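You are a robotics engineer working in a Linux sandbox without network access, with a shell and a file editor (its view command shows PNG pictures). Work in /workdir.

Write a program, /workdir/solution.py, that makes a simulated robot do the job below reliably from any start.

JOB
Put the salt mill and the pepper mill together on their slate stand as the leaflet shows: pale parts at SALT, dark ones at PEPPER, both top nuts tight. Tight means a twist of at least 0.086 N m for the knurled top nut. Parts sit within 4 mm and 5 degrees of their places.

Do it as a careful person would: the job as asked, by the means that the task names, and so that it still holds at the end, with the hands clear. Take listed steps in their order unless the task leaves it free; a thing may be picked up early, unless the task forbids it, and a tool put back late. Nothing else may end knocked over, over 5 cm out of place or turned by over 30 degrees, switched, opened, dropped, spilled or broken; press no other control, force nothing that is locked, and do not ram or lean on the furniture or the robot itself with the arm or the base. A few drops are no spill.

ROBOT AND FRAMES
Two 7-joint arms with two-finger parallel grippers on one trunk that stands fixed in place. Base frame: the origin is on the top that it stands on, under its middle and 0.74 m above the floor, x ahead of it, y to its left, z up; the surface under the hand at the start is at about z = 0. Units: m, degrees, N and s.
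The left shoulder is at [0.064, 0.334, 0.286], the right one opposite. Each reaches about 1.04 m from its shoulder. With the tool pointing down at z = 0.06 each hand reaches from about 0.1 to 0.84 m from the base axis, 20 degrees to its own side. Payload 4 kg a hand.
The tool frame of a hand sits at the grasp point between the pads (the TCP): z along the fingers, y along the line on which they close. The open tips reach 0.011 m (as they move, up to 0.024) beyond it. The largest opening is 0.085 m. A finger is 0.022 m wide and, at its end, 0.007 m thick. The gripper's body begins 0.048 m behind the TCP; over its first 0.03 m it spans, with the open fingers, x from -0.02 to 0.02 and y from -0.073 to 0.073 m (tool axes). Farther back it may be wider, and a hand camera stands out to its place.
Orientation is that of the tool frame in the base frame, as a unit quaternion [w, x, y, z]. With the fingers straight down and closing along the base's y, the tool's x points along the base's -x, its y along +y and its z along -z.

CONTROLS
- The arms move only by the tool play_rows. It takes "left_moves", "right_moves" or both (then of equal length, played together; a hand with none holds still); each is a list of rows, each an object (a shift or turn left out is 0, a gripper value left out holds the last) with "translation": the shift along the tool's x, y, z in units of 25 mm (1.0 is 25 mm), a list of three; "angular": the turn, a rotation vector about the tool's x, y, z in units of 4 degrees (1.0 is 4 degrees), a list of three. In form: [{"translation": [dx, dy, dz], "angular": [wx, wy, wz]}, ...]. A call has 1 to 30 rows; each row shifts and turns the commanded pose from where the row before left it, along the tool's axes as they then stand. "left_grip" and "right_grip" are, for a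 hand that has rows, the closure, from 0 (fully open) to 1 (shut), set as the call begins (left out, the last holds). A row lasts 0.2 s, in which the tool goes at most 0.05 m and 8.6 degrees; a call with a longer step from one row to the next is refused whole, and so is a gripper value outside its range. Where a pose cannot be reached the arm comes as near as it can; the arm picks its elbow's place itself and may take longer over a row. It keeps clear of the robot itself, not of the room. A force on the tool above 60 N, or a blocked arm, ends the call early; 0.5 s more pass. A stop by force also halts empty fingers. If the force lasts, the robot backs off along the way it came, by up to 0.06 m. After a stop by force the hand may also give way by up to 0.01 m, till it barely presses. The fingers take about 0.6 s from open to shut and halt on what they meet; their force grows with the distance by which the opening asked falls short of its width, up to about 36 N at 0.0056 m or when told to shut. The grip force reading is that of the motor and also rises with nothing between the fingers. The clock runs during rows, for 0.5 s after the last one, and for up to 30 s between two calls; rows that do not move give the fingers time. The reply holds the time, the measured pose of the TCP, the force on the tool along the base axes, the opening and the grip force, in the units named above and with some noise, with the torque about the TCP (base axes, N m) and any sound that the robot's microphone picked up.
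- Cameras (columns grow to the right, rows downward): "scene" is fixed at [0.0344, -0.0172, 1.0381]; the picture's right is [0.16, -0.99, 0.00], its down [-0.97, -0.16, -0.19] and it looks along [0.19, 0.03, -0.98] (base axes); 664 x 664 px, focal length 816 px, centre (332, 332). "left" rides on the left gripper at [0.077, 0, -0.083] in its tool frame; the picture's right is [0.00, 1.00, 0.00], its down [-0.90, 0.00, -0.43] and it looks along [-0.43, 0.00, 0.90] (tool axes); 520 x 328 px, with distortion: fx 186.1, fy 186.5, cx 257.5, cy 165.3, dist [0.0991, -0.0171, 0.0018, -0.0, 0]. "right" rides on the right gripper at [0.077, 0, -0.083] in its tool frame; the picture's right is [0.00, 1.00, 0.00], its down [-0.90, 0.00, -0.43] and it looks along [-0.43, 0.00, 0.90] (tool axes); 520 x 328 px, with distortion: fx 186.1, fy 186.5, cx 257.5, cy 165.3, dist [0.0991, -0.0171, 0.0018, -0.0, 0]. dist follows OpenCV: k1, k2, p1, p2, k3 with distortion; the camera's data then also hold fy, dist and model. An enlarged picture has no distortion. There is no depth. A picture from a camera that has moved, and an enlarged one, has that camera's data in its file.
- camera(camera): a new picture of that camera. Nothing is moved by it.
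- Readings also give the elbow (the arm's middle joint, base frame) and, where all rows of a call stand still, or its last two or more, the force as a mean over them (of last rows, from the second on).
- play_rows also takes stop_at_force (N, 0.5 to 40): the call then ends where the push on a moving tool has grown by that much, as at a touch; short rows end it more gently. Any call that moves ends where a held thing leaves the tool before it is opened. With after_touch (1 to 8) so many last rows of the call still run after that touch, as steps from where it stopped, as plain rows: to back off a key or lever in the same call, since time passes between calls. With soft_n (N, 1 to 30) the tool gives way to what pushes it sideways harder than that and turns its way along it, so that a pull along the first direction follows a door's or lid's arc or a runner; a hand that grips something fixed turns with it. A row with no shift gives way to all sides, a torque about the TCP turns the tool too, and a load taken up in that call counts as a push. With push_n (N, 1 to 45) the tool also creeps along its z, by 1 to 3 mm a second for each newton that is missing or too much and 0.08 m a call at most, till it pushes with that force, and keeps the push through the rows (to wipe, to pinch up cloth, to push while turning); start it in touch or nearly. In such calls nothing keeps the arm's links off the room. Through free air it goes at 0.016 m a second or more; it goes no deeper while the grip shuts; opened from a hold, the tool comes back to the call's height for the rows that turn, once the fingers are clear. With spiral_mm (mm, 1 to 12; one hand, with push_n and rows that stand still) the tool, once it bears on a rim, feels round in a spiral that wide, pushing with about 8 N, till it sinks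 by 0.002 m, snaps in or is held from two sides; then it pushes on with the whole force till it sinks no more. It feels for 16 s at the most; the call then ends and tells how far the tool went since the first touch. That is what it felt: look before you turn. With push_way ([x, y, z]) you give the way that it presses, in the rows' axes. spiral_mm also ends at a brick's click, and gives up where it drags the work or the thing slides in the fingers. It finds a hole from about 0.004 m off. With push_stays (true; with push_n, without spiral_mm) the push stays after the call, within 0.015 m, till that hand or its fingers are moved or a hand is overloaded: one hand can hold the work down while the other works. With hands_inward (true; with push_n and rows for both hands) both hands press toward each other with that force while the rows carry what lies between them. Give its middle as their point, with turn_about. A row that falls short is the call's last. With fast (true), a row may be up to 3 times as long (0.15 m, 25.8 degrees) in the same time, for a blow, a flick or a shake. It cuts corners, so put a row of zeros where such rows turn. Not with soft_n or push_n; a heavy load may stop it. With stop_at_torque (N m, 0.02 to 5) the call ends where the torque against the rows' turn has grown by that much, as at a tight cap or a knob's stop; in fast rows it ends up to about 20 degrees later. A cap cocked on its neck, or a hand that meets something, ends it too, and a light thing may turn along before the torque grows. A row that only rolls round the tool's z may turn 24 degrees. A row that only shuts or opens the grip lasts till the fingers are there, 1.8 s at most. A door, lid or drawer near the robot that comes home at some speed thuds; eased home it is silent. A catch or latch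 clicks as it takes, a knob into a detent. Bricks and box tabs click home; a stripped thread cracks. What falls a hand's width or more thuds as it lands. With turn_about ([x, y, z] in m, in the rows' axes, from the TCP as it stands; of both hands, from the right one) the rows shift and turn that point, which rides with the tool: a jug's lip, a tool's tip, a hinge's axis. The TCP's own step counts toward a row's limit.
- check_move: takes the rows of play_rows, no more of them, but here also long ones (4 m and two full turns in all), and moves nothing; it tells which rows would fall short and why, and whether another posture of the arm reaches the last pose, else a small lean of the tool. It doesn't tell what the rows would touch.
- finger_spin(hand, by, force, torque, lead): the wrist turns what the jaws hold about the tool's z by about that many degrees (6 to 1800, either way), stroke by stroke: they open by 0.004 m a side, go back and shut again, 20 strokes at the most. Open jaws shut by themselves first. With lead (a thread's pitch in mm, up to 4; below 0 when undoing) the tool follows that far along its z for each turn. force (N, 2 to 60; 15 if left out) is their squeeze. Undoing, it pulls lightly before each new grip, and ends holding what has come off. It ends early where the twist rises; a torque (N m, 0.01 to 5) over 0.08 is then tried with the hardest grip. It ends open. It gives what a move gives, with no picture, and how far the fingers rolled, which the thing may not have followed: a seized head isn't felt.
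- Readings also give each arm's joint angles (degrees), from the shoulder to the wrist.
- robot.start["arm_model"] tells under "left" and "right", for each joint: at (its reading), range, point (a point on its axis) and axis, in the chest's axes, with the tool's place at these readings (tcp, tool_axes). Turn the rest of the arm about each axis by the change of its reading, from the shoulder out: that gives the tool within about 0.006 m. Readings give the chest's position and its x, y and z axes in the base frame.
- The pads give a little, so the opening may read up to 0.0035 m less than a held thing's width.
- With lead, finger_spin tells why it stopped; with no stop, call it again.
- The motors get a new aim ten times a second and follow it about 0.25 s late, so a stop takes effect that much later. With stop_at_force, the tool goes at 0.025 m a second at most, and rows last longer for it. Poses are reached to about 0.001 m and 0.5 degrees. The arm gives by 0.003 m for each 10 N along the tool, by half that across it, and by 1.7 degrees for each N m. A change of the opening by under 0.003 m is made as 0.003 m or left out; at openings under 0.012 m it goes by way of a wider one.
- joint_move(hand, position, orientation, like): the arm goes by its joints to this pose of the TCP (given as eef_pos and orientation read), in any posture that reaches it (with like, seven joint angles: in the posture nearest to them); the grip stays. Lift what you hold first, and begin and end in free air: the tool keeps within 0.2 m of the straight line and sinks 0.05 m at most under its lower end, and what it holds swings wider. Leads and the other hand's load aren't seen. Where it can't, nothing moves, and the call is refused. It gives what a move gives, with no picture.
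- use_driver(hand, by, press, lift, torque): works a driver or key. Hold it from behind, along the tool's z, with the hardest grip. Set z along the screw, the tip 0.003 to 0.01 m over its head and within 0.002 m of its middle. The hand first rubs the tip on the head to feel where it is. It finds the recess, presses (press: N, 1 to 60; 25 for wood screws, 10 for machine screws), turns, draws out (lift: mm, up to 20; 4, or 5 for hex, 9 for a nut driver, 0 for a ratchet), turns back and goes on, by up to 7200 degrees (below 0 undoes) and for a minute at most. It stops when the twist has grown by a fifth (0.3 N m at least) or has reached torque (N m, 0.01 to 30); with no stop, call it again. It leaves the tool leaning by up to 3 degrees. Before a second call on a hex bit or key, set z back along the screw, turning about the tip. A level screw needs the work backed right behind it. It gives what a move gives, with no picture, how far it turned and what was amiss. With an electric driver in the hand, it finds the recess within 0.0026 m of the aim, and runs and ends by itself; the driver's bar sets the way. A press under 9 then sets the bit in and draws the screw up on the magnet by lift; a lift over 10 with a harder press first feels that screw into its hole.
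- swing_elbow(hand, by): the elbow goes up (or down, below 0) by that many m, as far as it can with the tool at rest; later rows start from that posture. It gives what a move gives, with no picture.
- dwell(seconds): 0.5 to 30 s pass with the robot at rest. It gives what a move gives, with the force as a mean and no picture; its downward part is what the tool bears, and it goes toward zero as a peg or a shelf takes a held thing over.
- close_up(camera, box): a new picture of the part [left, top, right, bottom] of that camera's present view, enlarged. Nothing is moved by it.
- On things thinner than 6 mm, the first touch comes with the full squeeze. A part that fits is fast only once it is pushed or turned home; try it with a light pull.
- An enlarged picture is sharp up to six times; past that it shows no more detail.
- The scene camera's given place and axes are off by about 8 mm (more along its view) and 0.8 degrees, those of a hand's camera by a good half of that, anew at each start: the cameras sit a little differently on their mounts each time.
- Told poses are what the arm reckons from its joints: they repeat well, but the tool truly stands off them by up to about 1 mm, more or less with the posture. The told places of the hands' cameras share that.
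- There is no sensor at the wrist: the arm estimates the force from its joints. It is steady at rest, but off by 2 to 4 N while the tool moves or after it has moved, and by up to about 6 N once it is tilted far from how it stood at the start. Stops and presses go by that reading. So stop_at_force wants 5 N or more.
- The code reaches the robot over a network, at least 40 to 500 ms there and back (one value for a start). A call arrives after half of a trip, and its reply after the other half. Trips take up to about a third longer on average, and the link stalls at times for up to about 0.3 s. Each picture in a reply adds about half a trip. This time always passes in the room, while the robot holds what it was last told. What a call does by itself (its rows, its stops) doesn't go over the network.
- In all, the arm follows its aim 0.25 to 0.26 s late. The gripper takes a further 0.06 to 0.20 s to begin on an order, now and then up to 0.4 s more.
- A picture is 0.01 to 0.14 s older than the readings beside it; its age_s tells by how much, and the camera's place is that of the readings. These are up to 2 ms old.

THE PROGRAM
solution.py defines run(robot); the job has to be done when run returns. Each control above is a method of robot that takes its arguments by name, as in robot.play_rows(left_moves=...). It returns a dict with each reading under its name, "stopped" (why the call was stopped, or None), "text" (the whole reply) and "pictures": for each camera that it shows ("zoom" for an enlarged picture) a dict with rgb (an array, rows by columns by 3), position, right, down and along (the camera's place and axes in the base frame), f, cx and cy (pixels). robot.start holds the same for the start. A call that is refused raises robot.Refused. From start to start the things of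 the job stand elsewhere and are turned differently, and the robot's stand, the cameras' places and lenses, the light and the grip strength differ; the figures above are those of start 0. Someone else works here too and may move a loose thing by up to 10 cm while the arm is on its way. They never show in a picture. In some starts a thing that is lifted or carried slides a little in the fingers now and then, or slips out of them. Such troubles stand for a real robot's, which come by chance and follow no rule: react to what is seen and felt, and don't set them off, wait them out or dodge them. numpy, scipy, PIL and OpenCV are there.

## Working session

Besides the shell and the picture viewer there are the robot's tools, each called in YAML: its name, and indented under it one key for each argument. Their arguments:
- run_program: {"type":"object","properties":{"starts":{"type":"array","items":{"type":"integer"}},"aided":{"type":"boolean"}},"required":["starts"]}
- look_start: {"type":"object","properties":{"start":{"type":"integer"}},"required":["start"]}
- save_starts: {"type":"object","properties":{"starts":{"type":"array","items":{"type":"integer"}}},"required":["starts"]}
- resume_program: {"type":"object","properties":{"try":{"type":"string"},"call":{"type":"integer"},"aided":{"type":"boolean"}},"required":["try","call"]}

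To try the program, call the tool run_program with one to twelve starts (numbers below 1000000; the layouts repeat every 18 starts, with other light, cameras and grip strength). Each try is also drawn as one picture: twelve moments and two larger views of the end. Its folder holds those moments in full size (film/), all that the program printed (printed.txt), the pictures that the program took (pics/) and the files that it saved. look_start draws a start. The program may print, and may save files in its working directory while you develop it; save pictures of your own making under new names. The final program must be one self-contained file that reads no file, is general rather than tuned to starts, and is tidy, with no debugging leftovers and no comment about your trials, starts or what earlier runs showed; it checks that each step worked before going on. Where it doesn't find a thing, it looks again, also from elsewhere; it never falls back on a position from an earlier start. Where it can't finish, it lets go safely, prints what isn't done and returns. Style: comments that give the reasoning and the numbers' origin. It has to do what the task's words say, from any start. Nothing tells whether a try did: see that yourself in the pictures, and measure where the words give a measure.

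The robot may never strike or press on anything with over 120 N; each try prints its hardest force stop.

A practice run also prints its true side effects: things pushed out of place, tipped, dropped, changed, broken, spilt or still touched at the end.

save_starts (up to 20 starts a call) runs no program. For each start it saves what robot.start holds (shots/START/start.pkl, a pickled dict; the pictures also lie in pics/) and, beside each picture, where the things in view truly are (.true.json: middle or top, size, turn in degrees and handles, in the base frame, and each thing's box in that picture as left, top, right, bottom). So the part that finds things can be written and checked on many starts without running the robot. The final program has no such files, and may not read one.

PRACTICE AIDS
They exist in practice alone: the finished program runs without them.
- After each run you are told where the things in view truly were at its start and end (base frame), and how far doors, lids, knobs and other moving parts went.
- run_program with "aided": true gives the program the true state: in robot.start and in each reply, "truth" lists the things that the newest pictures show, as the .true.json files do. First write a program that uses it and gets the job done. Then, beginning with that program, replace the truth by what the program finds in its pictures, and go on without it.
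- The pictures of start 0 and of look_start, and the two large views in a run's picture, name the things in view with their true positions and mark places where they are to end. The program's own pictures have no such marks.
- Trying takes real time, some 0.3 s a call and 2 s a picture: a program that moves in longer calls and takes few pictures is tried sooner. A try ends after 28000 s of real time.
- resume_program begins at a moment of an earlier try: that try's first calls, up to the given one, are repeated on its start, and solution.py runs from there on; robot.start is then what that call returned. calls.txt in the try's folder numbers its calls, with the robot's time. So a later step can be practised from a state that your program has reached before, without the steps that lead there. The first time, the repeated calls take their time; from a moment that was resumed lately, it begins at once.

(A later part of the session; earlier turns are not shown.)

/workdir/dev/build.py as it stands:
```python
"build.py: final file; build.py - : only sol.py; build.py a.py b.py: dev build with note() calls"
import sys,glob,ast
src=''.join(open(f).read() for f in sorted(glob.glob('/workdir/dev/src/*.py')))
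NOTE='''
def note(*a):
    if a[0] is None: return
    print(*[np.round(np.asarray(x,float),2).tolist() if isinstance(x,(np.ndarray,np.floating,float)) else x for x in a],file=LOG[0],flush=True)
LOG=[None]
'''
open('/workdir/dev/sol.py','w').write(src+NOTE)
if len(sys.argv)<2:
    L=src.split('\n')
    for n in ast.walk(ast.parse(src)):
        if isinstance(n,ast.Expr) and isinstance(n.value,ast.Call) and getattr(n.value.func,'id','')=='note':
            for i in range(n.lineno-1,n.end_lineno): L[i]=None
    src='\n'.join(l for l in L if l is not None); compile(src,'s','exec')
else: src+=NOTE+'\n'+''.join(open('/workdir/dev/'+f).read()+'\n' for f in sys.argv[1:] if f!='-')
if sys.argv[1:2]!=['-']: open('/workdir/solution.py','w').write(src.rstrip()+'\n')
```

```bash
cd /workdir/dev; cat src/70_mover.py src/80_survey.py
```

```text
# ---------------------------------------------------------------- moving among the things, and looking at them

class Thing:
    def __init__(self, shape, pose, shade=0.0):
        self.shape, self.pose, self.shade = shape, pose, shade
        self.mill = None                # for a part: the mill in which it is seated

    def middle(self):
        return self.pose.at(self.shape.height / 2)

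    def solids(self):
        return self.shape.solids(self.pose)


class Option:
    """A posture of one arm with the tool's pose in it, the number of that pose among those offered, and a cost."""

    def __init__(self, hand, q, pose, index, cost):
        self.hand, self.q, self.pose, self.index, self.cost = hand, q, pose, index, cost


class Mover(Body):
    """Takes the hands from place to place, clear of all that is known."""

    def __init__(self, robot):
        super().__init__(robot)
        self.things, self.bounds = [], []
        self.errors = {hand: np.zeros(6) for hand in HANDS}
        self.mounts = {hand: self.pose(hand).seeing(told_pose(robot.start["pictures"][hand])) for hand in HANDS}
        self.parked = set()

    def thing_solids(self, but=None):
        return [solid for thing in self.things if thing is not but for solid in thing.solids()]

    def space(self, hand, opening=None, held=None, hold=None, alone=False):
        """The room for one hand; `held` is a thing in it at the pose `hold`. `alone` leaves the other arm out."""
        other = column(self.arms[OTHER[hand]]) if alone else self.solids(OTHER[hand])
        return Space(self.arms[hand], TRUNK + self.bounds + self.thing_solids(held) + other,
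                     self.opening(hand) if opening is None else opening, held.shape.balls(hold) if hold else ())

    def options(self, hand, space, tcps, frames, costs=0.0, drop=0.0, below=None):
        """Ways to hold the tool at the poses and to go `drop` straight down from them (in the space `below`).

        Costs count like degrees of joint travel. The cheapest way comes first.
        """
        arm, below = self.arms[hand], below or space
        tcps, costs = np.broadcast_to(tcps, (len(frames), 3)), np.broadcast_to(costs, len(frames))
        room = space.way_room(tcps, frames, drop, below)
        fine = np.flatnonzero(room)
        if not len(fine):
            return []
        q, index = arm.inverse(tcps[fine], frames[fine], np.arange(-75, 76, 15))
        index, keep = fine[index], arm.slack(q) > MARGIN
        q, index = q[keep], index[keep]
        slack, links = arm.slack(q), space.link_room(q)
        keep = links > 0.01
        if drop:
            depths = np.linspace(0, drop, int(drop / 0.03) + 2)[1:]
            postures, free = below.follow(q, [tcps[index] - depth * UP for depth in depths], [frames[index]] * len(depths))
            keep, slack = keep & free, np.minimum(slack, arm.slack(postures[-1]))
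        change = np.abs(q - self.joints(hand))
        cost = (costs[index] + change.max(1) / 2 + change.sum(1) / 6 + 3 * np.maximum(0, 30 - slack)
                + 6000 * np.maximum(0, 0.015 - room[index]) + 1500 * np.maximum(0, 0.04 - links))
        return [Option(hand, q[k], Pose(tcps[index[k]], frames[index[k]]), index[k], cost[k])
                for k in np.argsort(cost) if keep[k]]

    def travel(self, options, space, ceiling=0.75):
        """Goes to the first of the options to which there is a way, and returns it."""
        # A straight way to a posture that is nearly as good beats a winding way to the best one.
        near = [(option, 0) for option in options[:12] if option.cost < options[0].cost + 25]
        far = [(option, 600) for option in options[:3] + options[3::max(1, len(options) // 3)]]
        for option, attempts in near + far:
            hand, start = option.hand, self.joints(option.hand)
            path = space.route(start, option.q, ceiling, attempts)
            if path is None:
                continue
            self.parked.discard(hand)
            # In short hops the robot's own way between two postures is the one that was checked here.
            hops = [q for a, b in zip([start] + path, path)
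                    for q in np.linspace(a, b, int(np.abs(b - a).max() // 45) + 2)[1:]]
            if all(self.step(hand, q, option.pose if q is hops[-1] else None) for q in hops):
                return option
        raise NoWay("there is no free way")

    def step(self, hand, q, goal):
        """One short hop. Returns whether the elbow has come to where it was meant to be."""
        arm, start = self.arms[hand], self.joints(hand)
        tcps, frames, points, _ = arm.forward(np.linspace(start, q, int(np.abs(q - start).max() / 2) + 2))
        poses = list(map(Pose, tcps[1:-1], frames[1:-1])) + [goal or Pose(tcps[-1], frames[-1])]
        try:
            stop = self.hop(hand, q, poses[-1])
        except Trouble as why:          # refused: rows along the same way
            note("REFUSED", start, q, why)
            stop = self.glide(hand, polyline([self.aim[hand]] + poses, 0.03))
        self.insist(stop)
        off = length(arm.forward(self.joints(hand))[2][0, 3] - points[-1, 3])
        note("POSTURE" if off > 0.05 else None, start, q, self.joints(hand), off)
        return off < 0.08

    def carry(self, hand, space, goals, drop=0.0, below=None):
        """Takes a load to one of the tool poses, from which it can go `drop` down. Returns the number of that pose.

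        It goes the direct way and no higher than it must, as one carries anything that could fall.
        """
        start, (tcps, frames), below = self.aim[hand], stacked(goals), below or space
        room = space.way_room(tcps, frames, drop, below)
        costs = np.degrees(length(turn_between(start.frame, frames))) + 6000 * np.maximum(0, 0.015 - room)
        for index in [index for index in np.argsort(costs) if room[index]][:14]:
            way = self.low_way(space, start, goals[index])
            if way is None:
                continue
            onward = way + steps(goals[index], goals[index].raised(-drop), 0.03)
            postures, free = space.follow(self.joints(hand)[None], *stacked(onward))
            if free[0] and space.arm.slack(postures[len(way) - 1:, 0]).min() > 15:
                self.insist(self.glide(hand, way, rest=1))
                return index
        ceiling = max(start.origin[2], tcps[:, 2].max()) + 0.15
        return self.travel(self.options(hand, space, tcps, frames, 0.0, drop, below), space, ceiling).index

    @staticmethod
    def low_way(space, start, goal):
        line = [start] + steps(start, goal, 0.02)
        (tcps, frames), lowest = stacked(line), min(start.origin[2], goal.origin[2])
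        wanted = min(0.02, space.hand_room(tcps[[0, -1]], frames[[0, -1]]).min() - 0.001)
        tcps[1:-1, 2], tight = lowest, np.ones(len(line), bool)
        while True:
            tight[tight] = space.hand_room(tcps[tight], frames[tight]) < wanted
            if not tight.any():
                break
            tcps[tight, 2] += 0.015
            if tcps[:, 2].max() > 0.4:
                return None
        # The hand is up one step before an obstacle, and climbs by 3 cm a step.
        apart = np.abs(np.arange(len(line)) - np.arange(len(line))[:, None])
        heights = (tcps[:, 2] - 0.03 * np.maximum(apart - 1, 0)).max(1)
        corners = [start] + [pose.raised(height - pose.origin[2]) for pose, height in zip(line, heights)] + [goal]
        way = polyline(corners, 0.022)
        return way if space.hand_room(*stacked(way)).min() > min(wanted, 0.008) - 0.002 else None

    def park(self, hand):
        """High in front of its own shoulder, out of the other hand's way."""
        if hand not in self.parked:
            side, space = np.sign(self.arms[hand].shoulder[1]), self.space(hand)
            places = np.repeat([[0.38, side * y, 0.4] for y in (0.4, 0.34, 0.28)], 12, 0)
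            frames = tool_frame(np.tile(np.arange(0, 360, 30.0), 3))
            self.travel(self.options(hand, space, places, frames, np.repeat([0, 60, 120], 12)), space)
            self.parked.add(hand)

    def hidden(self, hand, tcps, frames, target, size, room, but=None):
        """From which of the tool's poses the camera's line to the target, but for its last `size`, has not that room."""
        ways = unit(tcps + frames @ self.mounts[hand].origin - target)
        rays = target + np.arange(size, 0.16, 0.008)[:, None] * ways[:, None]
        return gap(TRUNK + column(self.arms[hand]) + self.thing_solids(but), rays, room) < 0

    def face(self, hand, target, distances, yaws, leans, costs=0.0, aside=0.0):
        """Brings the hand's camera to look at the target; the arguments list the poses to choose from."""
        distances, yaws, leans = (a.ravel() for a in np.broadcast_arrays(distances, yaws, leans))
        frames, mount, space = tool_frame(yaws, leans), self.mounts[hand], self.space(hand)
        # The target lies 8 degrees above the picture's middle, away from the fingers, and at the slope `aside`.
        sight = mount.frame @ unit([aside, -0.14, 1])
        tcps = target - distances[:, None] * (frames @ sight) - frames @ mount.origin
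        hidden = self.hidden(hand, tcps, frames, target, 0.045, 0.012)
        return self.travel(self.options(hand, space, tcps, frames, np.ravel(costs) + 150 * hidden), space)

    def look(self, hand, target, radius):
        """An enlarged view, from where the hand is, of what lies within `radius` of the target."""
        lens, mount = self.robot.start["pictures"][hand], self.mounts[hand]
        size = np.array(lens["rgb"].shape[1::-1])
        seen = mounted(self.pose(hand).carrying(mount), self.errors[hand]).local(target)
        slope = seen[:2] / max(seen[2], 0.02)
        square, (k1, k2) = min(slope @ slope, 3.0), lens["dist"][:2]
        middle = np.array([lens["cx"], lens["cy"]]) + lens["f"] * slope * (1 + k1 * square + k2 * square ** 2)
        half = size / 2 * np.clip(2 * lens["f"] * radius * (1 + square / 2) / max(seen[2], 0.02) / size[1], 1 / 6, 1)
        middle = np.clip(middle, half, size - half)
        try:
            picture = self.robot.close_up(camera=hand, box=[*(middle - half), *(middle + half)])["pictures"]["zoom"]
        except self.robot.Refused as why:
            raise Trouble(f"close_up was refused: {why}")
        # The camera's place is reckoned from the TCP's, so that what is seen and what is commanded err alike.
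        frame = told_pose(picture).frame
        told = Pose(self.pose(hand).origin + frame @ mount.frame.T @ mount.origin, frame)
        return View(picture, told, self.errors[hand], target).behind(TRUNK + self.solids("left") + self.solids("right"))


# ---------------------------------------------------------------- finding the things

# Share of a contour that must have an edge under it. A thing that is there gives 0.55 to 0.95, clutter up to 0.45.
MATCH = 0.5


def box(low, high):
    low, high = np.array(low, float), np.array(high, float)
    return Solid((low + high) / 2, (high - low) / 2)


def spun(yaws):
    return [Pose(np.zeros(3)).spun(yaw) for yaw in yaws]


class Surveyor(Mover):
    """Finds the stand, the leaflet and the parts, and learns how the cameras sit on the hands."""

    def __init__(self, robot):
        super().__init__(robot)
        self.stand = self.block = self.leaflet = self.sides = None
        self.stands = {}            # the stand's pose as each arm reckons it; they differ by about a millimetre
        self.sockets = {}           # for each mill, its socket in the stand's frame
        self.strays = []            # places where something only looked like a part, with that part's shape
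        self.rounds = 0

    def parts(self, shape=None):
        return [thing for thing in self.things if thing.shape in (PARTS if shape is None else [shape])]

    def loose(self, shape=None):
        return [part for part in self.parts(shape) if part.mill is None]

    def screened(self, views, but=None):
        solids = [solid for part in self.parts() if part is not but for solid in part.solids()]
        return [view.behind(solids) for view in views]

    def fence(self, unknown=False):
        """Keeps the arms out of all space that is not known to be free."""
        right, left = self.sides or (-0.3, 0.3)
        # Beside the parts there may be low things of other jobs; further out and ahead, walls.
        self.bounds = [box((-1, left, -1), (2, 2, 0.04)), box((-1, -2, -1), (2, right, 0.04)), box((0.66, -2, -1), (2, 2, 2)),
                       box((-1, max(0.46, left + 0.015), -1), (2, 2, 2)), box((-1, -2, -1), (2, min(-0.51, right - 0.05), 2))]
        if unknown:
            self.bounds.append(box((-1, -2, -1), (2, 2, 0.16)))         # no loose part is taller
        if self.leaflet is None:
            self.bounds.append(box((0.45, -2, -1), (2, 2, 0.3)))
        else:
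            # A slab behind its leaning face, 5 cm too wide on either side; more leaflets may stand in line with it.
            face = self.leaflet.pose.carrying(Pose(np.zeros(3), turn([0, np.radians(20), 0])))
            self.bounds += [Solid(face.place([0.05, 0, 0.142]), (0.05, 0.26, 0.142), face.frame),
                            box((face.origin[0] - 0.02, -2, -1), (2, right - 0.04, 0.3))]

    def overview(self):
        """Views from above that cover the table in front of the robot, from other sides and wider at each call."""
        views = {hand: [] for hand in HANDS}
        yaws, leans, distances = (a.ravel() for a in np.meshgrid(np.arange(0, 360, 30.0), [-12, 0, 15], [0.39, 0.45]))
        for hand, side in zip(HANDS, (1, -1)):
            self.park(OTHER[hand])
            for x, y in ((0.43, 0.3), (0.24, 0.3), (0.05, 0.3), (0.05, 0.1), (0.24, 0.1), (0.43, 0.1)):
                target = np.array([x, side * y, 0.02])
                costs = np.abs(wrap(yaws - azimuth(target) - 135 * self.rounds)) / 1.5 + np.abs(leans + 5) + 600 * distances
                with contextlib.suppress(NoWay):
                    self.face(hand, target, distances, yaws, leans, costs)
                    views[hand].append(self.look(hand, target, 0.19 if self.rounds else 0.16))
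        self.rounds += 1
        return views

    def views_of(self, target, radius):
        """Close views of a place from three sides, by the hand that is at work or else by the nearer one."""
        yaws, leans, distances = (a.ravel() for a in np.meshgrid(np.arange(0, 360, 20.0), [-10, 8, 25], [0.2, 0.25, 0.32]))
        views = []
        for hand in sorted(HANDS, key=lambda hand: length(self.arms[hand].shoulder - target) + 0.2 * (hand in self.parked)):
            costs = 2.5 * (25 - leans) + 800 * distances
            with contextlib.suppress(NoWay):
                while len(views) < 3:
                    self.park(OTHER[hand])
                    yaw = yaws[self.face(hand, target, distances, yaws, leans, costs).index]
                    costs = costs + 4 * np.maximum(0, 75 - np.abs(wrap(yaws - yaw)))
                    views.append(self.look(hand, target, radius))
        return views

    def survey(self):
        """Looks the whole table over, and brings what is known of it up to date."""
        for hand in HANDS:
            self.park(hand)
        self.fence(unknown=True)
        try:
            tiles = self.overview()
            views = tiles["left"] + tiles["right"]
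            moved = not self.sockets or not self.still_there(views, self.stand)
            if moved:
                self.find_stand(views)
                for hand in HANDS[::-1]:
                    tiles[hand, "stand"] = self.learn_camera(hand, [], [(180, 0, 0.33, 0.6), (90, -10, 0.33, -0.6),
                                                                        (0, -30, 0.33, 0.6), (-90, 10, 0.34, -0.6)], 0.02)
                    for view in tiles[hand]:
                        view.camera = mounted(view.told, self.errors[hand])
                    views += tiles[hand, "stand"]
                self.read_labels(tiles["left", "stand"] + tiles["right", "stand"])
            self.find_fixtures(views)
            self.find_standing_parts(views)
        finally:
            self.fence()
        self.find_other_parts(views)
        for hand in HANDS if moved else ():
            self.learn_camera(hand, tiles[hand, "stand"], [(-135, 20, 0.22, 0), (135, 25, 0.22, 0), (45, -25, 0.2, 0),
                                                           (-45, 0, 0.2, 0)], 0.004)

    def still_there(self, views, thing, least=0.4):
        pose, match, share = fit(self.screened(views, thing), thing.shape, thing.pose, on_table(0.003))
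        note("still", thing.shape.name, match, share)
        return share < 0.3 or match > least

    def find_stand(self, views):
        spots, found = grid((0.1, -0.3), (0.5, 0.3), 0.005), []
        # One view at a time, since the cameras' errors, not yet known, set the views a centimetre apart.
        for view in views:
            for _, pose in scan([view], STAND, spots, 0.005, spun(range(0, 360, 4)), 1):
                pose, match, share = fit([view], STAND, pose, anywhere(0.01) + twists(4 * UP))
                found.append((match * share, Pose(pose.origin * [1, 1, 0], pose.frame)))
        if not found or best_first(found)[0][0] < 0.4:
            raise Trouble("the stand was not found")
        if self.stand is None:
            self.stand = Thing(STAND, best_first(found)[0][1])
            self.things.append(self.stand)
        self.place_stand(best_first(found)[0][1])

    def place_stand(self, pose):
        for part in self.parts():
            if part.mill:
                part.pose = pose.carrying(self.stand.pose.seeing(part.pose))
        self.stand.pose = pose

    def learn_camera(self, hand, views, poses, doubt):
        """Adds views of the stand from (yaw, lean, distance, sideways slope), and calibrates the camera on them all."""
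        views, target = list(views), self.stand.pose.at(0.03)
        yaws, leans = np.meshgrid([0, 15, -15, 30, -30], [0, 12, -12, 25])
        self.park(OTHER[hand])
        for yaw, lean, distance, aside in poses:
            with contextlib.suppress(NoWay):
                self.face(hand, target, distance, yaw + yaws, lean + leans, 2 * np.abs(yaws) + 3 * np.abs(leans), aside)
                views.append(self.look(hand, target, 0.075))
        error, pose, count = calibrate(self.screened(views), self.stand.pose, self.errors[hand], doubt)
        note("camera", hand, count, len(views), error[:3] * 1e3, np.degrees(error[3:]), pose.origin * 1e3)
        if count < 3:
            raise Trouble("too few views of the stand agree")
        self.errors[hand], self.stands[hand] = error, pose
        self.place_stand(Pose(pose.origin * [1, 1, 0], pose.frame))
        for view in views:
            view.camera = mounted(view.told, error)
        return views

    def read_labels(self, views):
        """SALT is printed on a pale label, PEPPER on a dark one."""
        patch = grid((-0.009, -0.026), (0.01, 0.027), 0.003)
        shades = [np.median(np.hstack([view.brightness(self.stand.pose.place(label + patch)) for view in views]))
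                  for label in LABELS]
        note("labels", *shades)
        self.sockets = dict(zip(MILLS, SOCKETS[np.argsort(shades)[::-1]]))

    def find_fixtures(self, views):
        """The leaflet and the spindle block, which the hands must keep off."""
        for name, shape, spots, yaws in (("leaflet", LEAFLET, grid((0.35, -0.3), (0.7, 0.3), 0.005), np.arange(-24, 25, 1.5)),
                                         ("block", BLOCK, grid((0.05, -0.35), (0.55, 0.35), 0.005), range(0, 180, 5))):
            thing = getattr(self, name)
            if thing is None or not self.still_there(views, thing):
                for _, pose in scan(views, shape, spots, 0.005, spun(yaws), 1):
                    pose, match, _ = fit(views, shape, pose, on_table(0.006) + twists(3 * UP))
                    note(name, pose.origin * 1e3, azimuth(pose.frame[:, 0]), match)
                    if match > MATCH:
                        setattr(self, name, Thing(shape, pose))
        self.things = [thing for thing in (self.stand, self.block) if thing] + self.parts()

    def spots(self, shape, reach, step):
        """Where a part of that shape could be, within `reach` to either side of the stand: heights of its support."""
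        spots = grid((-0.06, self.stand.pose.origin[1] - reach), (0.66, self.stand.pose.origin[1] + reach), step)
        free = gap(TRUNK[:1] + [solid for arm in self.arms.values() for solid in column(arm)], spots[:, None], 0.0) > 0
        for slab in filter(None, (self.stand, self.block)):
            spots[(np.abs(slab.pose.local(spots)) < slab.shape.size)[:, :2].all(1), 2] = slab.shape.height
        if self.leaflet:
            behind, aside, _ = self.leaflet.pose.local(spots).T
            free &= (behind < 0) | (np.abs(aside) > LEAFLET.radius)
        for part in self.loose():
            free &= length((spots - part.middle())[:, :2]) > min(part.shape.radius, 0.02) + 0.004
        shafts = []
        for mill, socket in self.sockets.items():
            foot = self.stand.pose.place(socket)
            free &= length((spots - foot)[:, :2]) > 0.02
            if sum(part.mill == mill for part in self.parts()) == PARTS.index(shape):
                shafts += [foot + height * UP for height in np.arange(shape.seat, 0.04 if shape is SPINDLE else TIP, step)]
        return np.vstack([spots[free], *shafts])

    def add_part(self, views, shape, pose):
        part = Thing(shape, levelled(shape, pose), shade(views, shape, pose))
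        self.things.append(part)
        right, left = self.sides or self.stand.pose.origin[1] + np.array([-0.25, 0.25])
        self.sides = min(right, part.middle()[1] - 0.06), max(left, part.middle()[1] + 0.06)

    def find_standing_parts(self, views):
        """Forgets the parts that have gone from their places, and adds those that plainly stand on the table."""
        first = not self.parts()
        for part in [part for part in self.loose() if not self.still_there(views, part)]:
            self.things.remove(part)
        # Large parts come first, since their rims and holes could pass for the small ones.
        for shape in (BARREL, HEAD, SPINDLE, RING, PLATE, NUT) if first else ():
            clear, spots = self.screened(views), self.spots(shape, 0.345, 0.003)
            for _, pose in scan(clear, shape, spots[spots[:, 2] == 0], 0.003, spun([0]), 2):
                pose, match, _ = fit(clear, shape, pose, on_table(0.004))
                note("found", shape.name, pose.origin * 1e3, match)
                if match > MATCH:
                    self.add_part(clear, shape, pose)

    def find_other_parts(self, views):
        """Parts that have been moved or have fallen may lie any way, so each likely place is looked at closely."""
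        for shape in (BARREL, HEAD, SPINDLE, RING, PLATE, NUT):
            if len(self.parts(shape)) == 2:
                continue
            step = np.clip(shape.extent / 4, 0.004, 0.006)
            spots = self.spots(shape, 0.55, step)
            spots = spots[gap(self.bounds, spots[:, None] + 0.06 * UP, 0.0) > 0.01]
            for place in [place for stray, place in self.strays if stray is shape]:
                spots = spots[length((spots - place)[:, :2]) > 0.012]
            likely = self.unclaimed(shape, likely_poses(self.screened(views), shape, spots, step, 3))
            # Of two that look alike, the one nearer the stand is likelier to belong to this job.
            likely = best_first((match - 0.4 * abs(pose.origin[1] - self.stand.pose.origin[1]), pose) for match, pose in likely)
            tried = []
            for match, pose in likely:
                middle = pose.at(shape.height / 2)
                if len(self.parts(shape)) < 2 and len(tried) < 4 and all(length(middle - place) > 0.025 for place in tried):
                    note("likely", shape.name, middle * 1e3, angle_between(pose.axis, UP), match)
                    tried.append(middle)
                    if not self.inspect(shape, pose):
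                        self.strays.append((shape, middle))
            self.fence()

    def unclaimed(self, shape, likely):
        """Leaves out the poses that are only a second reading of a part that is known already."""
        solids = [solid for part in self.loose() for solid in part.solids()]
        return [(match, pose) for match, pose in likely if gap(solids, pose.at(shape.height / 2)[None, None], 0.006)[0] > 0]

    def inspect(self, shape, pose):
        """Looks closely at where a part is thought to be; if one is there, in whatever pose, it is added to the things."""
        middle, guess = pose.at(shape.height / 2), Thing(shape, pose)
        self.things.append(guess)
        try:
            views = self.screened(self.views_of(middle, shape.extent + 0.02), guess)
        finally:
            self.things.remove(guess)
        spots = self.spots(shape, 0.55, 0.003)
        likely = self.unclaimed(shape, likely_poses(views, shape, spots[length((spots - middle)[:, :2]) < 0.018], 0.003, 1))
        expected, match, _ = fit(views, shape, pose, anywhere(0.004) + tipped(pose, 4), shape.height / 2)
        note("inspect", shape.name, (expected.origin - pose.origin) * 1e3, match,
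             [(round(angle_between(p.axis, UP)), round(float(m), 2)) for m, p in likely[:5]])
        match, pose = best_first(likely + [(match + 0.02, expected)])[0]
        # From so near, only the spindle with its mirroring shaft gives under 0.65; a mere look-alike must not be taken.
        found = match > MATCH + (0 if shape is SPINDLE else 0.07)
        if found:
            self.add_part(views, shape, pose)
        return found


def levelled(shape, pose):
    """The same place in a frame whose y is level; a part that stands within 2 degrees of upright counts as upright."""
    axis = pose.axis if angle_between(pose.axis, UP) > 2 else UP
    if shape is RING and axis[2] < 0:           # it is the same either way up
        axis = -axis
    return Pose(pose.at(shape.height / 2) - shape.height / 2 * axis, frame_about(axis))
```

```bash
cd /workdir/dev; cat src/85_grasp.py
```

```text
# ---------------------------------------------------------------- taking parts up and putting them down

HOVER = 0.06                # the hand stops this far above a grasp, where its camera sees the part between the fingers
SPINS = np.arange(0, 360, 15.0)
# How high a part's underside is held before it goes down: over the shaft's tip, and for those with a narrow hole
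# high enough for the camera to see that tip past them.
ABOVE = {SPINDLE: 0.08, RING: TIP + 0.026, BARREL: TIP + 0.026, PLATE: TIP + 0.05, HEAD: TIP + 0.07, NUT: TIP + 0.035}
# Tilts at which a part may be put down on the way to being upright. From those under 90 it settles upright by itself.
RESTS = {SPINDLE: (0,), RING: (0,), BARREL: (0, 90), PLATE: (0, 70, 90), HEAD: (0, 45, 70, 90), NUT: (0, 90)}


def hold_for(shape, grip, slant, limits):
    """The part's pose in the tool frame, with the tool at `slant` to its axis; None if the pads cannot hold it so.

    Of the pads, 22 by 37 mm, as much as possible lies on the band `grip`. `limits` are pairs of a direction in the
    part's frame and how far that way from the part's origin the pads may reach.
    """
    frame, middle, band = tool_frame(0, slant), grip[:2].mean(), np.linspace(grip[0], grip[1], 11)[:, None]
    aside, deep = (a.ravel() for a in np.meshgrid(np.arange(-9, 9.1, 0.5) / 1000, np.arange(-2, 22.1, 0.5) / 1000))
    across, along = aside + (band - middle) * frame[2, 0], deep - (band - middle) * frame[2, 2]
    margin = np.minimum(np.minimum(along, 0.037 - along), 0.011 - np.abs(across))
    quality = np.clip(margin / 0.005, 0, 1).mean(0) - 2 * np.abs(deep - 0.016) - 2 * np.abs(aside)
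    fine = margin.max(0) > 0.0035
    for way, room in limits:
        x, _, z = way @ frame
        fine &= middle * way[2] + 0.011 * abs(x) - aside * x + deep * z <= room + 1e-6
    if not fine.any():
        return None
    best = np.argmax(quality + 9 * fine)
    return Pose(middle * UP - frame @ [aside[best], 0, fingertip(shape.width(grip)) - deep[best]], frame).inverse()


def holding(poses, hold):
    """The tool's poses that put the part at these."""
    return [pose.carrying(hold.inverse()) for pose in poses]


class Grasp:
    """How a part is to be taken, and where to: `rest` is None for its seat, else its tilt on the table."""

    def __init__(self, hand, part, grip, slant, hold, spins, rest):
        self.hand, self.part, self.slant, self.hold, self.spins, self.rest = hand, part, slant, hold, spins, rest
        self.width = part.shape.width(grip)
        self.opening = min(self.width + 0.024, FULL_OPENING)
        self.blind = False

    def tools(self):
        return holding([self.part.pose.spun(spin) for spin in self.spins], self.hold)


class Handler(Surveyor):
    """Picks parts up, and puts them down where and how the next grasp needs them."""

    def __init__(self, robot):
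        super().__init__(robot)
        self.grasp = None           # set while a hand is down at a part or holds it
        self.way_out = 0.0          # the height to which that hand must rise before it may move aside

    def seat(self, hand, shape, mill):
        stand = self.stands[hand] if hand else self.stand.pose
        return Pose(stand.place(self.sockets[mill] + shape.seat * UP), stand.frame)

    def shaft_of(self, part):
        """The mill on whose socket or shaft the part sits, at whatever height; else None."""
        for mill in MILLS:
            if part.pose.axis[2] > 0.8 and length((part.pose.origin - self.seat(None, part.shape, mill).origin)[:2]) < 0.014:
                return mill
        return None

    def lift_for(self, part):
        return max(0.04, ABOVE[part.shape] - part.pose.origin[2]) if self.shaft_of(part) else 0.04

    def hover_for(self, part):
        return max(HOVER, self.lift_for(part))

    def threaded(self, part):
        """Whether it is a nut that has taken its thread; lifting it would pull the whole mill up."""
        return part.shape is NUT and self.shaft_of(part) is not None and part.pose.origin[2] < NUT.seat + THREAD - 0.0015

    def grasps(self, hand, part, rest, blind):
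        """The grasps that keep the pads off the table here and off what lies under the part at its next place.

        `blind` asks for those before which something hides the part from the hand's camera, else the others come.
        """
        shape, pose, tilt = part.shape, part.pose, angle_between(part.pose.axis, UP)
        slants = [0] if shape is NUT and rest is None else range(-150, 151, 5 if tilt > 20 or shape is RING else 10)
        for slant in sorted(slants, key=lambda slant: (abs(slant) - tilt) ** 2 + (abs(slant) - (rest or 0)) ** 2):
            frames = np.array([pose.spun(spin).frame for spin in SPINS]) @ tool_frame(0, slant)
            fine = (np.abs(frames[:, 2, 1]) < 0.08) & (frames[:, 2, 2] < min(-0.35, frames[:, 2, 2].min() + 0.1))
            if not fine.any() or abs(abs(slant) - (rest or 0)) > (90 if rest is None else 65):
                continue
            # A part that has to be turned over is taken near its middle, where its weight does not twist it.
            for grip in shape.grips[::1 if tilt < 45 else -1]:
                limits = [(-pose.spun(spin).frame[2], pose.origin[2] - shape.lowest(pose) - 0.0025) for spin in SPINS[fine]]
                if rest is None:
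                    limits.append((-UP, -grip[2]))
                else:                       # on the table it may be let go 4 mm early
                    resting = shape.resting(rest).spun(180 * (slant > 0))
                    limits.append((-resting.frame[2], resting.origin[2] + 0.002))
                hold = hold_for(shape, grip, slant, limits)
                if hold:
                    grasp = Grasp(hand, part, grip, slant, hold, SPINS[fine], rest)
                    tcps, tools = stacked(grasp.tools())
                    hidden = self.hidden(hand, tcps + self.hover_for(part) * UP, tools, part.middle(), 0.025, 0.003, part)
                    grasp.spins, grasp.blind = grasp.spins[hidden == blind], blind
                    if len(grasp.spins):
                        yield grasp

    def spaces(self, grasp, alone=False):
        """The room for the hand with the part in it, and for the hand by itself."""
        return (self.space(grasp.hand, grasp.opening, grasp.part, grasp.hold, alone),
                self.space(grasp.hand, grasp.opening, grasp.part, None, alone))

    def over_seat(self, grasp, mill, spins=SPINS):
        """The tool's poses above the part's seat, and how far it has to go down from them."""
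        shape = grasp.part.shape
        drop = ABOVE[shape] - shape.seat
        return holding([self.seat(grasp.hand, shape, mill).raised(drop).spun(spin) for spin in spins], grasp.hold), drop

    def over_table(self, grasp):
        """The same for free places on the table, near where the part is."""
        part, (right, left) = grasp.part, self.sides
        spots = grid((0.15, right + 0.08), (0.45, left - 0.08), 0.02)
        room = np.minimum(gap(TRUNK + self.bounds + self.thing_solids(part), spots[:, None] + 0.01 * UP, 0.0), 0.1)
        costs, poses = length(spots - part.middle()) - 8 * room, []
        for _ in range(3):
            spot = spots[np.argmin(costs)]
            costs = costs + 0.5 * (length(spots - spot) < 0.07)
            spot = spot + self.stands[grasp.hand].origin[2] * UP
            poses += [part.shape.resting(grasp.rest, yaw).spun(180 * (grasp.slant > 0)).moved(spot) for yaw in SPINS[::2]]
        tools = holding(poses, grasp.hold)
        pads = min(tools[0].place([x, 0, fingertip(grasp.width)])[2] for x in (-0.011, 0.011))
        return [tool.raised(HOVER + max(0, 0.002 - pads)) for tool in tools], HOVER

    def plan(self, part, mill):
        """A grasp that takes the part to its seat; failing that, one that leaves it lying better on the table."""
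        tilt, drop, stays = angle_between(part.pose.axis, UP), self.hover_for(part), self.threaded(part)
        rests = [None] + [rest for rest in RESTS[part.shape] if not stays and (rest == 0 or rest < tilt - 25)]
        hands = sorted(HANDS, key=lambda hand: length(self.arms[hand].shoulder - part.middle()))
        for blind, rest, hand in itertools.product((False, True), rests, hands):
            for grasp in self.grasps(hand, part, rest, blind):
                tcps, frames = stacked(grasp.tools())
                if self.options(hand, self.space(hand, grasp.opening, alone=True), tcps + drop * UP, frames, 0.0, drop):
                    goals, down = self.over_seat(grasp, mill) if rest is None else self.over_table(grasp)
                    loaded, empty = self.spaces(grasp, alone=True)
                    if stays or self.options(hand, loaded, *stacked(goals), 0.0, down, empty):
                        return grasp
        raise NoWay(f"the {part.shape.name} cannot be reached")

    def shots(self, hand, shape, pose):
        """Views of a part from where the hand is. The long spindle gets a second one of its foot."""
        views = [self.look(hand, pose.at(shape.height / 2), shape.extent + 0.014)]
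        return views + ([self.look(hand, pose.at(0.02), 0.03)] if shape is SPINDLE else [])

    def check_neighbours(self, hand, part):
        """Before the hand goes down among them: the tall things round about must still be where they were."""
        tool = self.pose(hand)
        gripper = Solid(tool.place([0, 0, -0.04]), (0.014, 0.08, 0.06), tool.frame)
        views = [self.look(hand, part.middle(), 0.3).behind([gripper])]
        for other in self.loose():
            if other is not part and other.shape.height > 0.03 and length(other.middle() - part.middle()) < 0.2:
                if not self.still_there(views, other, 0.25):       # far off in one wide view, little shows
                    raise Trouble(f"a {other.shape.name} nearby has been moved")

    def locate(self, hand, part):
        """Where exactly the part under the hand lies now."""
        shape, pose = part.shape, part.pose
        views = self.screened(self.shots(hand, shape, pose), part)
        # One view tells no heights; a part that stands on the table has the table's.
        if pose.axis[2] > 0.999 and abs(pose.origin[2]) < 0.004:
            pose = pose.raised(self.stands[hand].origin[2] - pose.origin[2])
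        freedoms = on_table(0.008) + ([] if abs(pose.axis[2]) > 0.95 else twists(8 * UP))
        pose, match, share = fit(views, shape, pose, freedoms, shape.height / 2)
        note("pick", shape.name, hand, (pose.origin - part.pose.origin) * 1e3, match, share)
        if match < MATCH - 0.05:
            raise Trouble(f"the {shape.name} is no longer where it was")
        return pose

    def close_on(self, grasp):
        """Goes over the part, looks at it again, goes down and shuts the fingers."""
        hand, part, shape, drop = grasp.hand, grasp.part, grasp.part.shape, self.hover_for(grasp.part)
        note("grasp", shape.name, hand, grasp.slant, grasp.rest, grasp.blind, grasp.hold.local(np.zeros(3))[2] * 1e3)
        self.park(OTHER[hand])
        self.grip(hand, grasp.opening)
        space, (tcps, frames) = self.space(hand), stacked(grasp.tools())
        index = self.travel(self.options(hand, space, tcps + drop * UP, frames, 0.0, drop), space).index
        if not grasp.blind:
            part.pose = self.locate(hand, part)
        self.check_neighbours(hand, part)
        tool = grasp.tools()[index]
        self.line(hand, tool.raised(drop))
        self.grasp, self.way_out = grasp, tool.origin[2] + drop
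        self.line(hand, tool, 0.008, stop_at_force=12, rest=1)
        if length(self.pose(hand).origin - tool.origin) > 0.003:
            raise Trouble(f"the fingers met something on the way down to the {shape.name}")
        self.grip(hand, 0)
        # The fingers bring the part to their middle.
        grasp.hold = self.pose(hand).seeing(part.pose.spun(grasp.spins[index]))
        grasp.hold.origin[1] -= grasp.hold.at(grasp.hold.local(np.zeros(3))[2])[1]
        note("  grip", self.opening(hand) * 1e3, grasp.width * 1e3, (self.pose(hand).origin - tool.origin) * 1e3)
        self.check_grip(grasp)

    def check_grip(self, grasp):
        # The pads give by up to 3.5 mm.
        if not max(grasp.width - 0.005, 0.003) < self.opening(grasp.hand) < grasp.width + 0.004:
            raise Trouble(f"the {grasp.part.shape.name} is not in the fingers")

    def pick(self, grasp):
        self.close_on(grasp)
        lift = self.lift_for(grasp.part)
        self.way_out = self.aim[grasp.hand].origin[2] + lift
        self.insist(self.line(grasp.hand, self.aim[grasp.hand].raised(lift), 0.008))
        self.check_grip(grasp)

    def bring(self, grasp, goals, drop=0.0):
        """Carries the part to one of the tool's poses; returns the number of that one."""
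        self.way_out, (loaded, empty) = 0.0, self.spaces(grasp)
        index = self.carry(grasp.hand, loaded, goals, drop, empty)
        grasp.part.pose = self.pose(grasp.hand).carrying(grasp.hold)
        self.way_out = self.aim[grasp.hand].origin[2]
        self.check_grip(grasp)
        return index

    def set_down(self, grasp):
        goals, drop = self.over_table(grasp)
        goal = goals[self.bring(grasp, goals, drop)]
        self.line(grasp.hand, goal.raised(0.012 - drop), 0.008, stop_at_force=8) \
            or self.line(grasp.hand, goal.raised(-drop), 0.002, stop_at_force=6, rest=1)
        self.release(grasp)

    def release(self, grasp):
        """Opens the fingers and rises. The part is then no longer among the things until it has been seen again."""
        grasp.part.pose = self.pose(grasp.hand).carrying(grasp.hold)
        self.grip(grasp.hand, grasp.opening)
        self.rise(grasp.hand)
        self.things.remove(grasp.part)
        self.grasp = None

    def rise(self, hand):
        aim = self.aim[hand]
        if self.way_out > aim.origin[2] + 0.002:
            return self.line(hand, aim.raised(self.way_out - aim.origin[2]), 0.012)
        return None

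    def let_go(self):
        """After trouble: whatever the hand still holds goes gently onto the table, and the hand goes up."""
        grasp = self.grasp
        if grasp is None:
            return
        hand = grasp.hand
        if grasp.width / 2 < self.opening(hand) < grasp.opening - 0.006:
            with contextlib.suppress(Trouble):
                self.rise(hand)
                for grasp.rest in (0, 90):
                    with contextlib.suppress(NoWay):
                        return self.set_down(grasp)
            if self.opening(hand) > grasp.width / 2:
                # No free place can be reached: straight down, until the part or the fingers touch.
                self.way_out = max(self.way_out, self.aim[hand].origin[2])
                self.line(hand, self.aim[hand].raised(-self.aim[hand].origin[2]), 0.003, stop_at_force=6)
        self.release(grasp)
```

```bash
cd /workdir/dev; cat src/90_job.py; python3 build.py k.py
```

```text
# ---------------------------------------------------------------- the job

PITCH = 1.0                 # mm a turn
TORQUE = 0.2                # well over the 0.086 N m asked for, since the twist is only read to about 0.1 N m


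class Assembler(Handler):
    """Puts the parts on the stand, one after the other."""

    def square_foot(self, grasp):
        """Learns how the spindle's square foot is turned in the hand; the other hand looks at it from the side."""
        viewer, part, scores = OTHER[grasp.hand], grasp.part, []
        # In front of the trunk and above the other spindle, neither arm has to reach across the other.
        shown = Pose([0.31, 0.06 * np.sign(self.arms[grasp.hand].shoulder[1]), TIP + 0.02])
        self.bring(grasp, holding([shown.spun(spin) for spin in SPINS], grasp.hold))
        yaws, leans, distances = (a.ravel() for a in np.meshgrid(np.arange(0, 360, 10.0), [70, 60, 50], [0.17, 0.21]))
        costs = 4 * (70 - leans) + 800 * distances
        with contextlib.suppress(NoWay):
            # A clear view scores 0.5 to 0.75, so it takes two that agree to reach 1.
            while len(scores) < 4 and np.sum(scores, 0).max() < 1:
                yaw = yaws[self.face(viewer, part.pose.at(0.008), distances, yaws, leans, costs).index]
                costs = costs + 8 * np.maximum(0, 25 - np.abs(wrap(yaws - yaw, 90)))
                view = self.look(viewer, part.pose.at(0.015), 0.025)
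                pose, match, _ = fit([view], SPINDLE, part.pose, anywhere(0.006))
                scores.append(foot_scores(view, pose))
                note("  foot", yaw, (pose.origin - part.pose.origin) * 1e3, match, scores[-1].argmax(), scores[-1].max())
        self.park(viewer)
        if not scores:
            raise Trouble("the spindle's foot could not be seen")
        grasp.hold = grasp.hold.spun(np.argmax(np.sum(scores, 0)))

    def check_hold(self, grasp):
        """Looks how the part lies in the fingers now, since it may have slid on the way."""
        shape, tool = grasp.part.shape, self.pose(grasp.hand)
        pose, across = tool.carrying(grasp.hold), tool.frame[:, 1]
        views = self.shots(grasp.hand, shape, pose)
        pivot, ahead = pose.local(tool.origin)[2], np.cross(across, pose.axis)
        # One view can hardly tell a slide along the axis from one toward the camera, so it takes clear signs of one.
        firm = fit(views, shape, pose, shifts(0.003 * ahead, 0.001 * across) + twists(3 * across, ahead), pivot)
        slid = fit(views, shape, pose, shifts(0.008 * ahead, 0.001 * across, 0.01 * pose.axis)
                   + twists(15 * across, 2 * ahead), pivot, 8000)
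        seen, match, _ = slid if slid[1] > firm[1] + 0.06 else firm
        note("  held", *[x for p, m, _ in (firm, slid) for x in (tool.frame.T @ (p.origin - pose.origin) * 1e3,
             np.degrees(turn_between(pose.frame, p.frame)) @ tool.frame[:, :2], m)])
        if match < MATCH - 0.05:
            raise Trouble(f"the {shape.name} lies askew in the fingers")
        grasp.hold, grasp.part.pose = tool.seeing(seen), seen

    def sight(self, grasp, mill):
        """Where the part must enter and where it is to sit, seen from the same place as the part itself."""
        hand, shape = grasp.hand, grasp.part.shape
        seat = self.seat(hand, shape, mill)
        if shape is SPINDLE:
            views = [self.look(hand, seat.origin, 0.045).behind(grasp.part.solids())]
            stand, match, _ = fit(views, STAND, self.stands[hand], on_table(0.003))
            note("  socket", (stand.origin - self.stands[hand].origin) * 1e3, match)
            if match < MATCH - 0.1:
                raise Trouble("the socket is not where it was")
            seat = seat.moved(stand.origin - self.stands[hand].origin)
        if shape in (SPINDLE, RING, BARREL):
            return seat.origin, seat
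        # The spindle has some play in its socket, which leaves its tip up to 2 mm off the middle.
        spindle = self.seat(hand, SPINDLE, mill)
        stack = {part.shape: part for part in self.parts() if part.mill == mill}
        views = self.screened([self.look(hand, spindle.at(SPINDLE.height - 0.008), 0.016)], stack[SPINDLE])
        seen, match, _ = fit(views, SPINDLE, spindle, tipped(spindle, 1.2))
        lean = (seen.at(SPINDLE.height) - spindle.at(SPINDLE.height)) * (match > MATCH)
        barrel = self.stand.pose.local(stack[BARREL].pose.at(BARREL.height)) - self.sockets[mill]
        note("  tip", lean * 1e3, match, barrel * 1e3)
        # The plate is centred by the barrel's bore, head and nut by the shaft.
        return seat.origin + lean, Pose(seat.place(barrel * [1, 1, 0]) if shape is PLATE else seat.origin + lean, seat.frame)

    def lower(self, grasp, entry, seat, reach):
        """Lowers the part until it bears; returns whether it is on its seat, or so near that it will drop onto it.

        Where it meets a rim, it is offered again `reach` to six sides, first along the line of sight.
        """
        hand, shape = grasp.hand, grasp.part.shape
        sides = azimuth(self.pose(hand).frame[:, 1]) + np.array([90, 270, 150, 330, 210, 30])

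        def tools(heights, offset=0.0):
            # Once it is on the shaft, the part goes over from the tip's place to the middle of its seat.
            shares = np.interp(seat.origin[2] + np.array(heights), [TIP - 0.04, TIP - 0.012], [0, 1])
            return holding([seat.moved(share * (entry - seat.origin) * [1, 1, 0] + offset + height * UP)
                            for share, height in zip(shares, heights)], grasp.hold)

        height = (SOCKET_RIM if shape is SPINDLE else TIP) + 0.006 - seat.origin[2]
        for tool in tools([ABOVE[shape] - seat.origin[2], height]):
            self.insist(self.line(hand, tool, 0.01))
        for offset in (np.zeros(3), *reach * heading(sides)):
            # The arm stops 0.25 s late, so it creeps where the part enters and where it lands.
            heights = [height]
            while heights[-1] > -0.002:
                heights.append(heights[-1] - (0.003 if 0.012 < heights[-1] < height - 0.018 else 0.0013))
            way = tools(heights, offset)
            self.glide(hand, way[:1], rest=1)
            stop = self.glide(hand, way[1:], stop_at_force=7)
            self.check_grip(grasp)
            left = self.pose(hand).carrying(grasp.hold).origin[2] - seat.origin[2]
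            note("  down", offset[:2] * 1e3, left * 1e3, self.force(hand), bool(stop))
            if left < 0.002:
                return True
            height = left + 0.003
            self.glide(hand, tools([height], offset))
        # Still a little high at every offset: it has slid in the fingers, or these are what bears.
        return left < 0.0045 and shape is not NUT and not self.glide(hand, tools([left]), rest=1)

    def put_on(self, grasp, mill):
        shape = grasp.part.shape
        for reach in (0.0012, 0.0022, 0.003):       # the holes forgive a millimetre or more
            spins = SPINS
            if shape is SPINDLE:
                self.square_foot(grasp)
                spins = SPINS[::6]
            spin = spins[self.bring(grasp, *self.over_seat(grasp, mill, spins))]
            self.check_hold(grasp)
            entry, seat = self.sight(grasp, mill)
            if self.lower(grasp, entry, seat.spun(spin).raised(THREAD * (shape is NUT)), reach):
                return
            self.rise(grasp.hand)
        raise Trouble(f"the {shape.name} does not go onto its seat")

    def tighten(self, grasp):
        """Runs the nut down its thread. Returns whether the twist rose, and rose again within a stroke on a second try."""
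        hand, tool = grasp.hand, self.pose(grasp.hand)
        nut = tool.carrying(grasp.hold)
        centre = nut.at(nut.local(tool.origin)[2])
        lowest = self.stands[hand].origin[2] + NUT.seat + 0.0025 + fingertip(grasp.width)     # the tips stay off the head
        grasp.opening, felt = grasp.width + 0.016, False
        with contextlib.suppress(Trouble):
            for _ in range(7):
                stop = self.call(hand, "finger_spin", hand=hand, by=900, force=15, torque=TORQUE, lead=PITCH)
                tool = self.pose(hand)
                note("  spin", stop, self.now.get("fingers rolled"), (tool.origin - centre) * 1e3, (tool.origin[2] - lowest) * 1e3)
                if stop and "twist" not in stop:
                    break
                if stop and felt and abs(self.now["fingers rolled"]) < 120:
                    return True
                felt = bool(stop)
                # The tool wanders by a millimetre or two in the strokes, so it is set over the nut again.
                self.line(hand, Pose([*centre[:2], max(tool.origin[2], lowest)], tool_frame(azimuth(tool.frame[:, 0]))))
        return False

    def is_home(self, part, mill):
        # Somewhat inside the 4 mm and 5 degrees asked for, as they are only measured to about 1 mm and 1 degree.
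        off = part.pose.origin - self.seat(None, part.shape, mill).origin
        note("  home?", off * 1e3, angle_between(part.pose.axis, UP))
        return length(off) < 0.0033 and angle_between(part.pose.axis, UP) < (8 if part.shape is NUT else 4.2)

    def choose(self, shape, mill, attempt):
        """The loose part that is to go into this mill."""
        parts = self.loose(shape)
        if shape in SHADED:
            # Pale parts are at least 1.6 times as bright as the table, dark ones darker than it.
            parts.sort(key=lambda part: part.shade, reverse=mill == "salt")
            if len(self.parts(shape)) < 2:
                parts = [part for part in parts if (part.shade > 0.15) == (mill == "salt")]
            parts = parts[:1]
        if not parts:
            raise Trouble(f"no {shape.name} was found")
        socket = self.seat(None, shape, mill).origin
        parts.sort(key=lambda part: (self.shaft_of(part) != mill, -(part.middle() - self.stand.pose.origin) @ (socket - self.stand.pose.origin)))
        return parts[0 if self.shaft_of(parts[0]) == mill else attempt // 2 % len(parts)]

    def fit_part(self, shape, mill):
        """Goes on until a part of that shape is seen to sit in the mill, looking round again after any trouble."""
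        tight, troubles = shape is not NUT, 0
        for _ in range(16):
            try:
                part = self.choose(shape, mill, troubles)
                if tight and self.shaft_of(part) == mill and self.is_home(part, mill):
                    part.mill = mill
                    note("DONE", shape.name, mill, self.now["clock"])
                    return
                grasp = self.plan(part, mill)
                if self.threaded(part):
                    self.close_on(grasp)
                else:
                    self.pick(grasp)
                    if grasp.rest is None:
                        self.put_on(grasp, mill)
                if grasp.rest is not None:
                    self.set_down(grasp)
                else:
                    if shape is NUT:
                        tight = self.tighten(grasp)
                    self.release(grasp)
                    if shape is NUT:
                        part.pose = self.seat(None, NUT, mill)
                if not self.inspect(shape, part.pose):
                    raise Trouble(f"the {shape.name} is not where it was put")
            except Trouble as why:
                print(f"{mill} mill, {shape.name}: {why}; looking again")
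                note("TROUBLE", self.now["clock"], why)
                troubles += 1
                if troubles == 8:
                    break
                self.look_round()
        raise Trouble(f"the {shape.name} could not be fitted")

    def look_round(self):
        for tries_left in (2, 1, 0):
            try:
                self.let_go()
                return self.survey()
            except Trouble as why:
                note("survey failed", why)
                if not tries_left:
                    raise

    def assemble(self):
        for hand in HANDS:
            self.line(hand, self.aim[hand].raised(max(0, 0.37 - self.aim[hand].origin[2])), 0.03)
        self.fence()
        self.look_round()
        for shape in PARTS:
            for mill in MILLS:
                self.fit_part(shape, mill)

    def undone(self):
        return [f"{shape.name} of the {mill} mill" for shape in PARTS for mill in MILLS
                if all(part.mill != mill for part in self.parts(shape))]

    def finish(self):
        for step in (self.let_go, lambda: self.park("left"), lambda: self.park("right")):
            with contextlib.suppress(Trouble):
                step()


def run(robot):
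    job = Assembler(robot)
    try:
        job.assemble()
    except Trouble as why:
        print(f"Stopped: {why}.")
    job.finish()
    undone = job.undone()
    print("Not done: " + ", ".join(undone) + "." if undone else "Both mills are put together, with their top nuts tight.")
```

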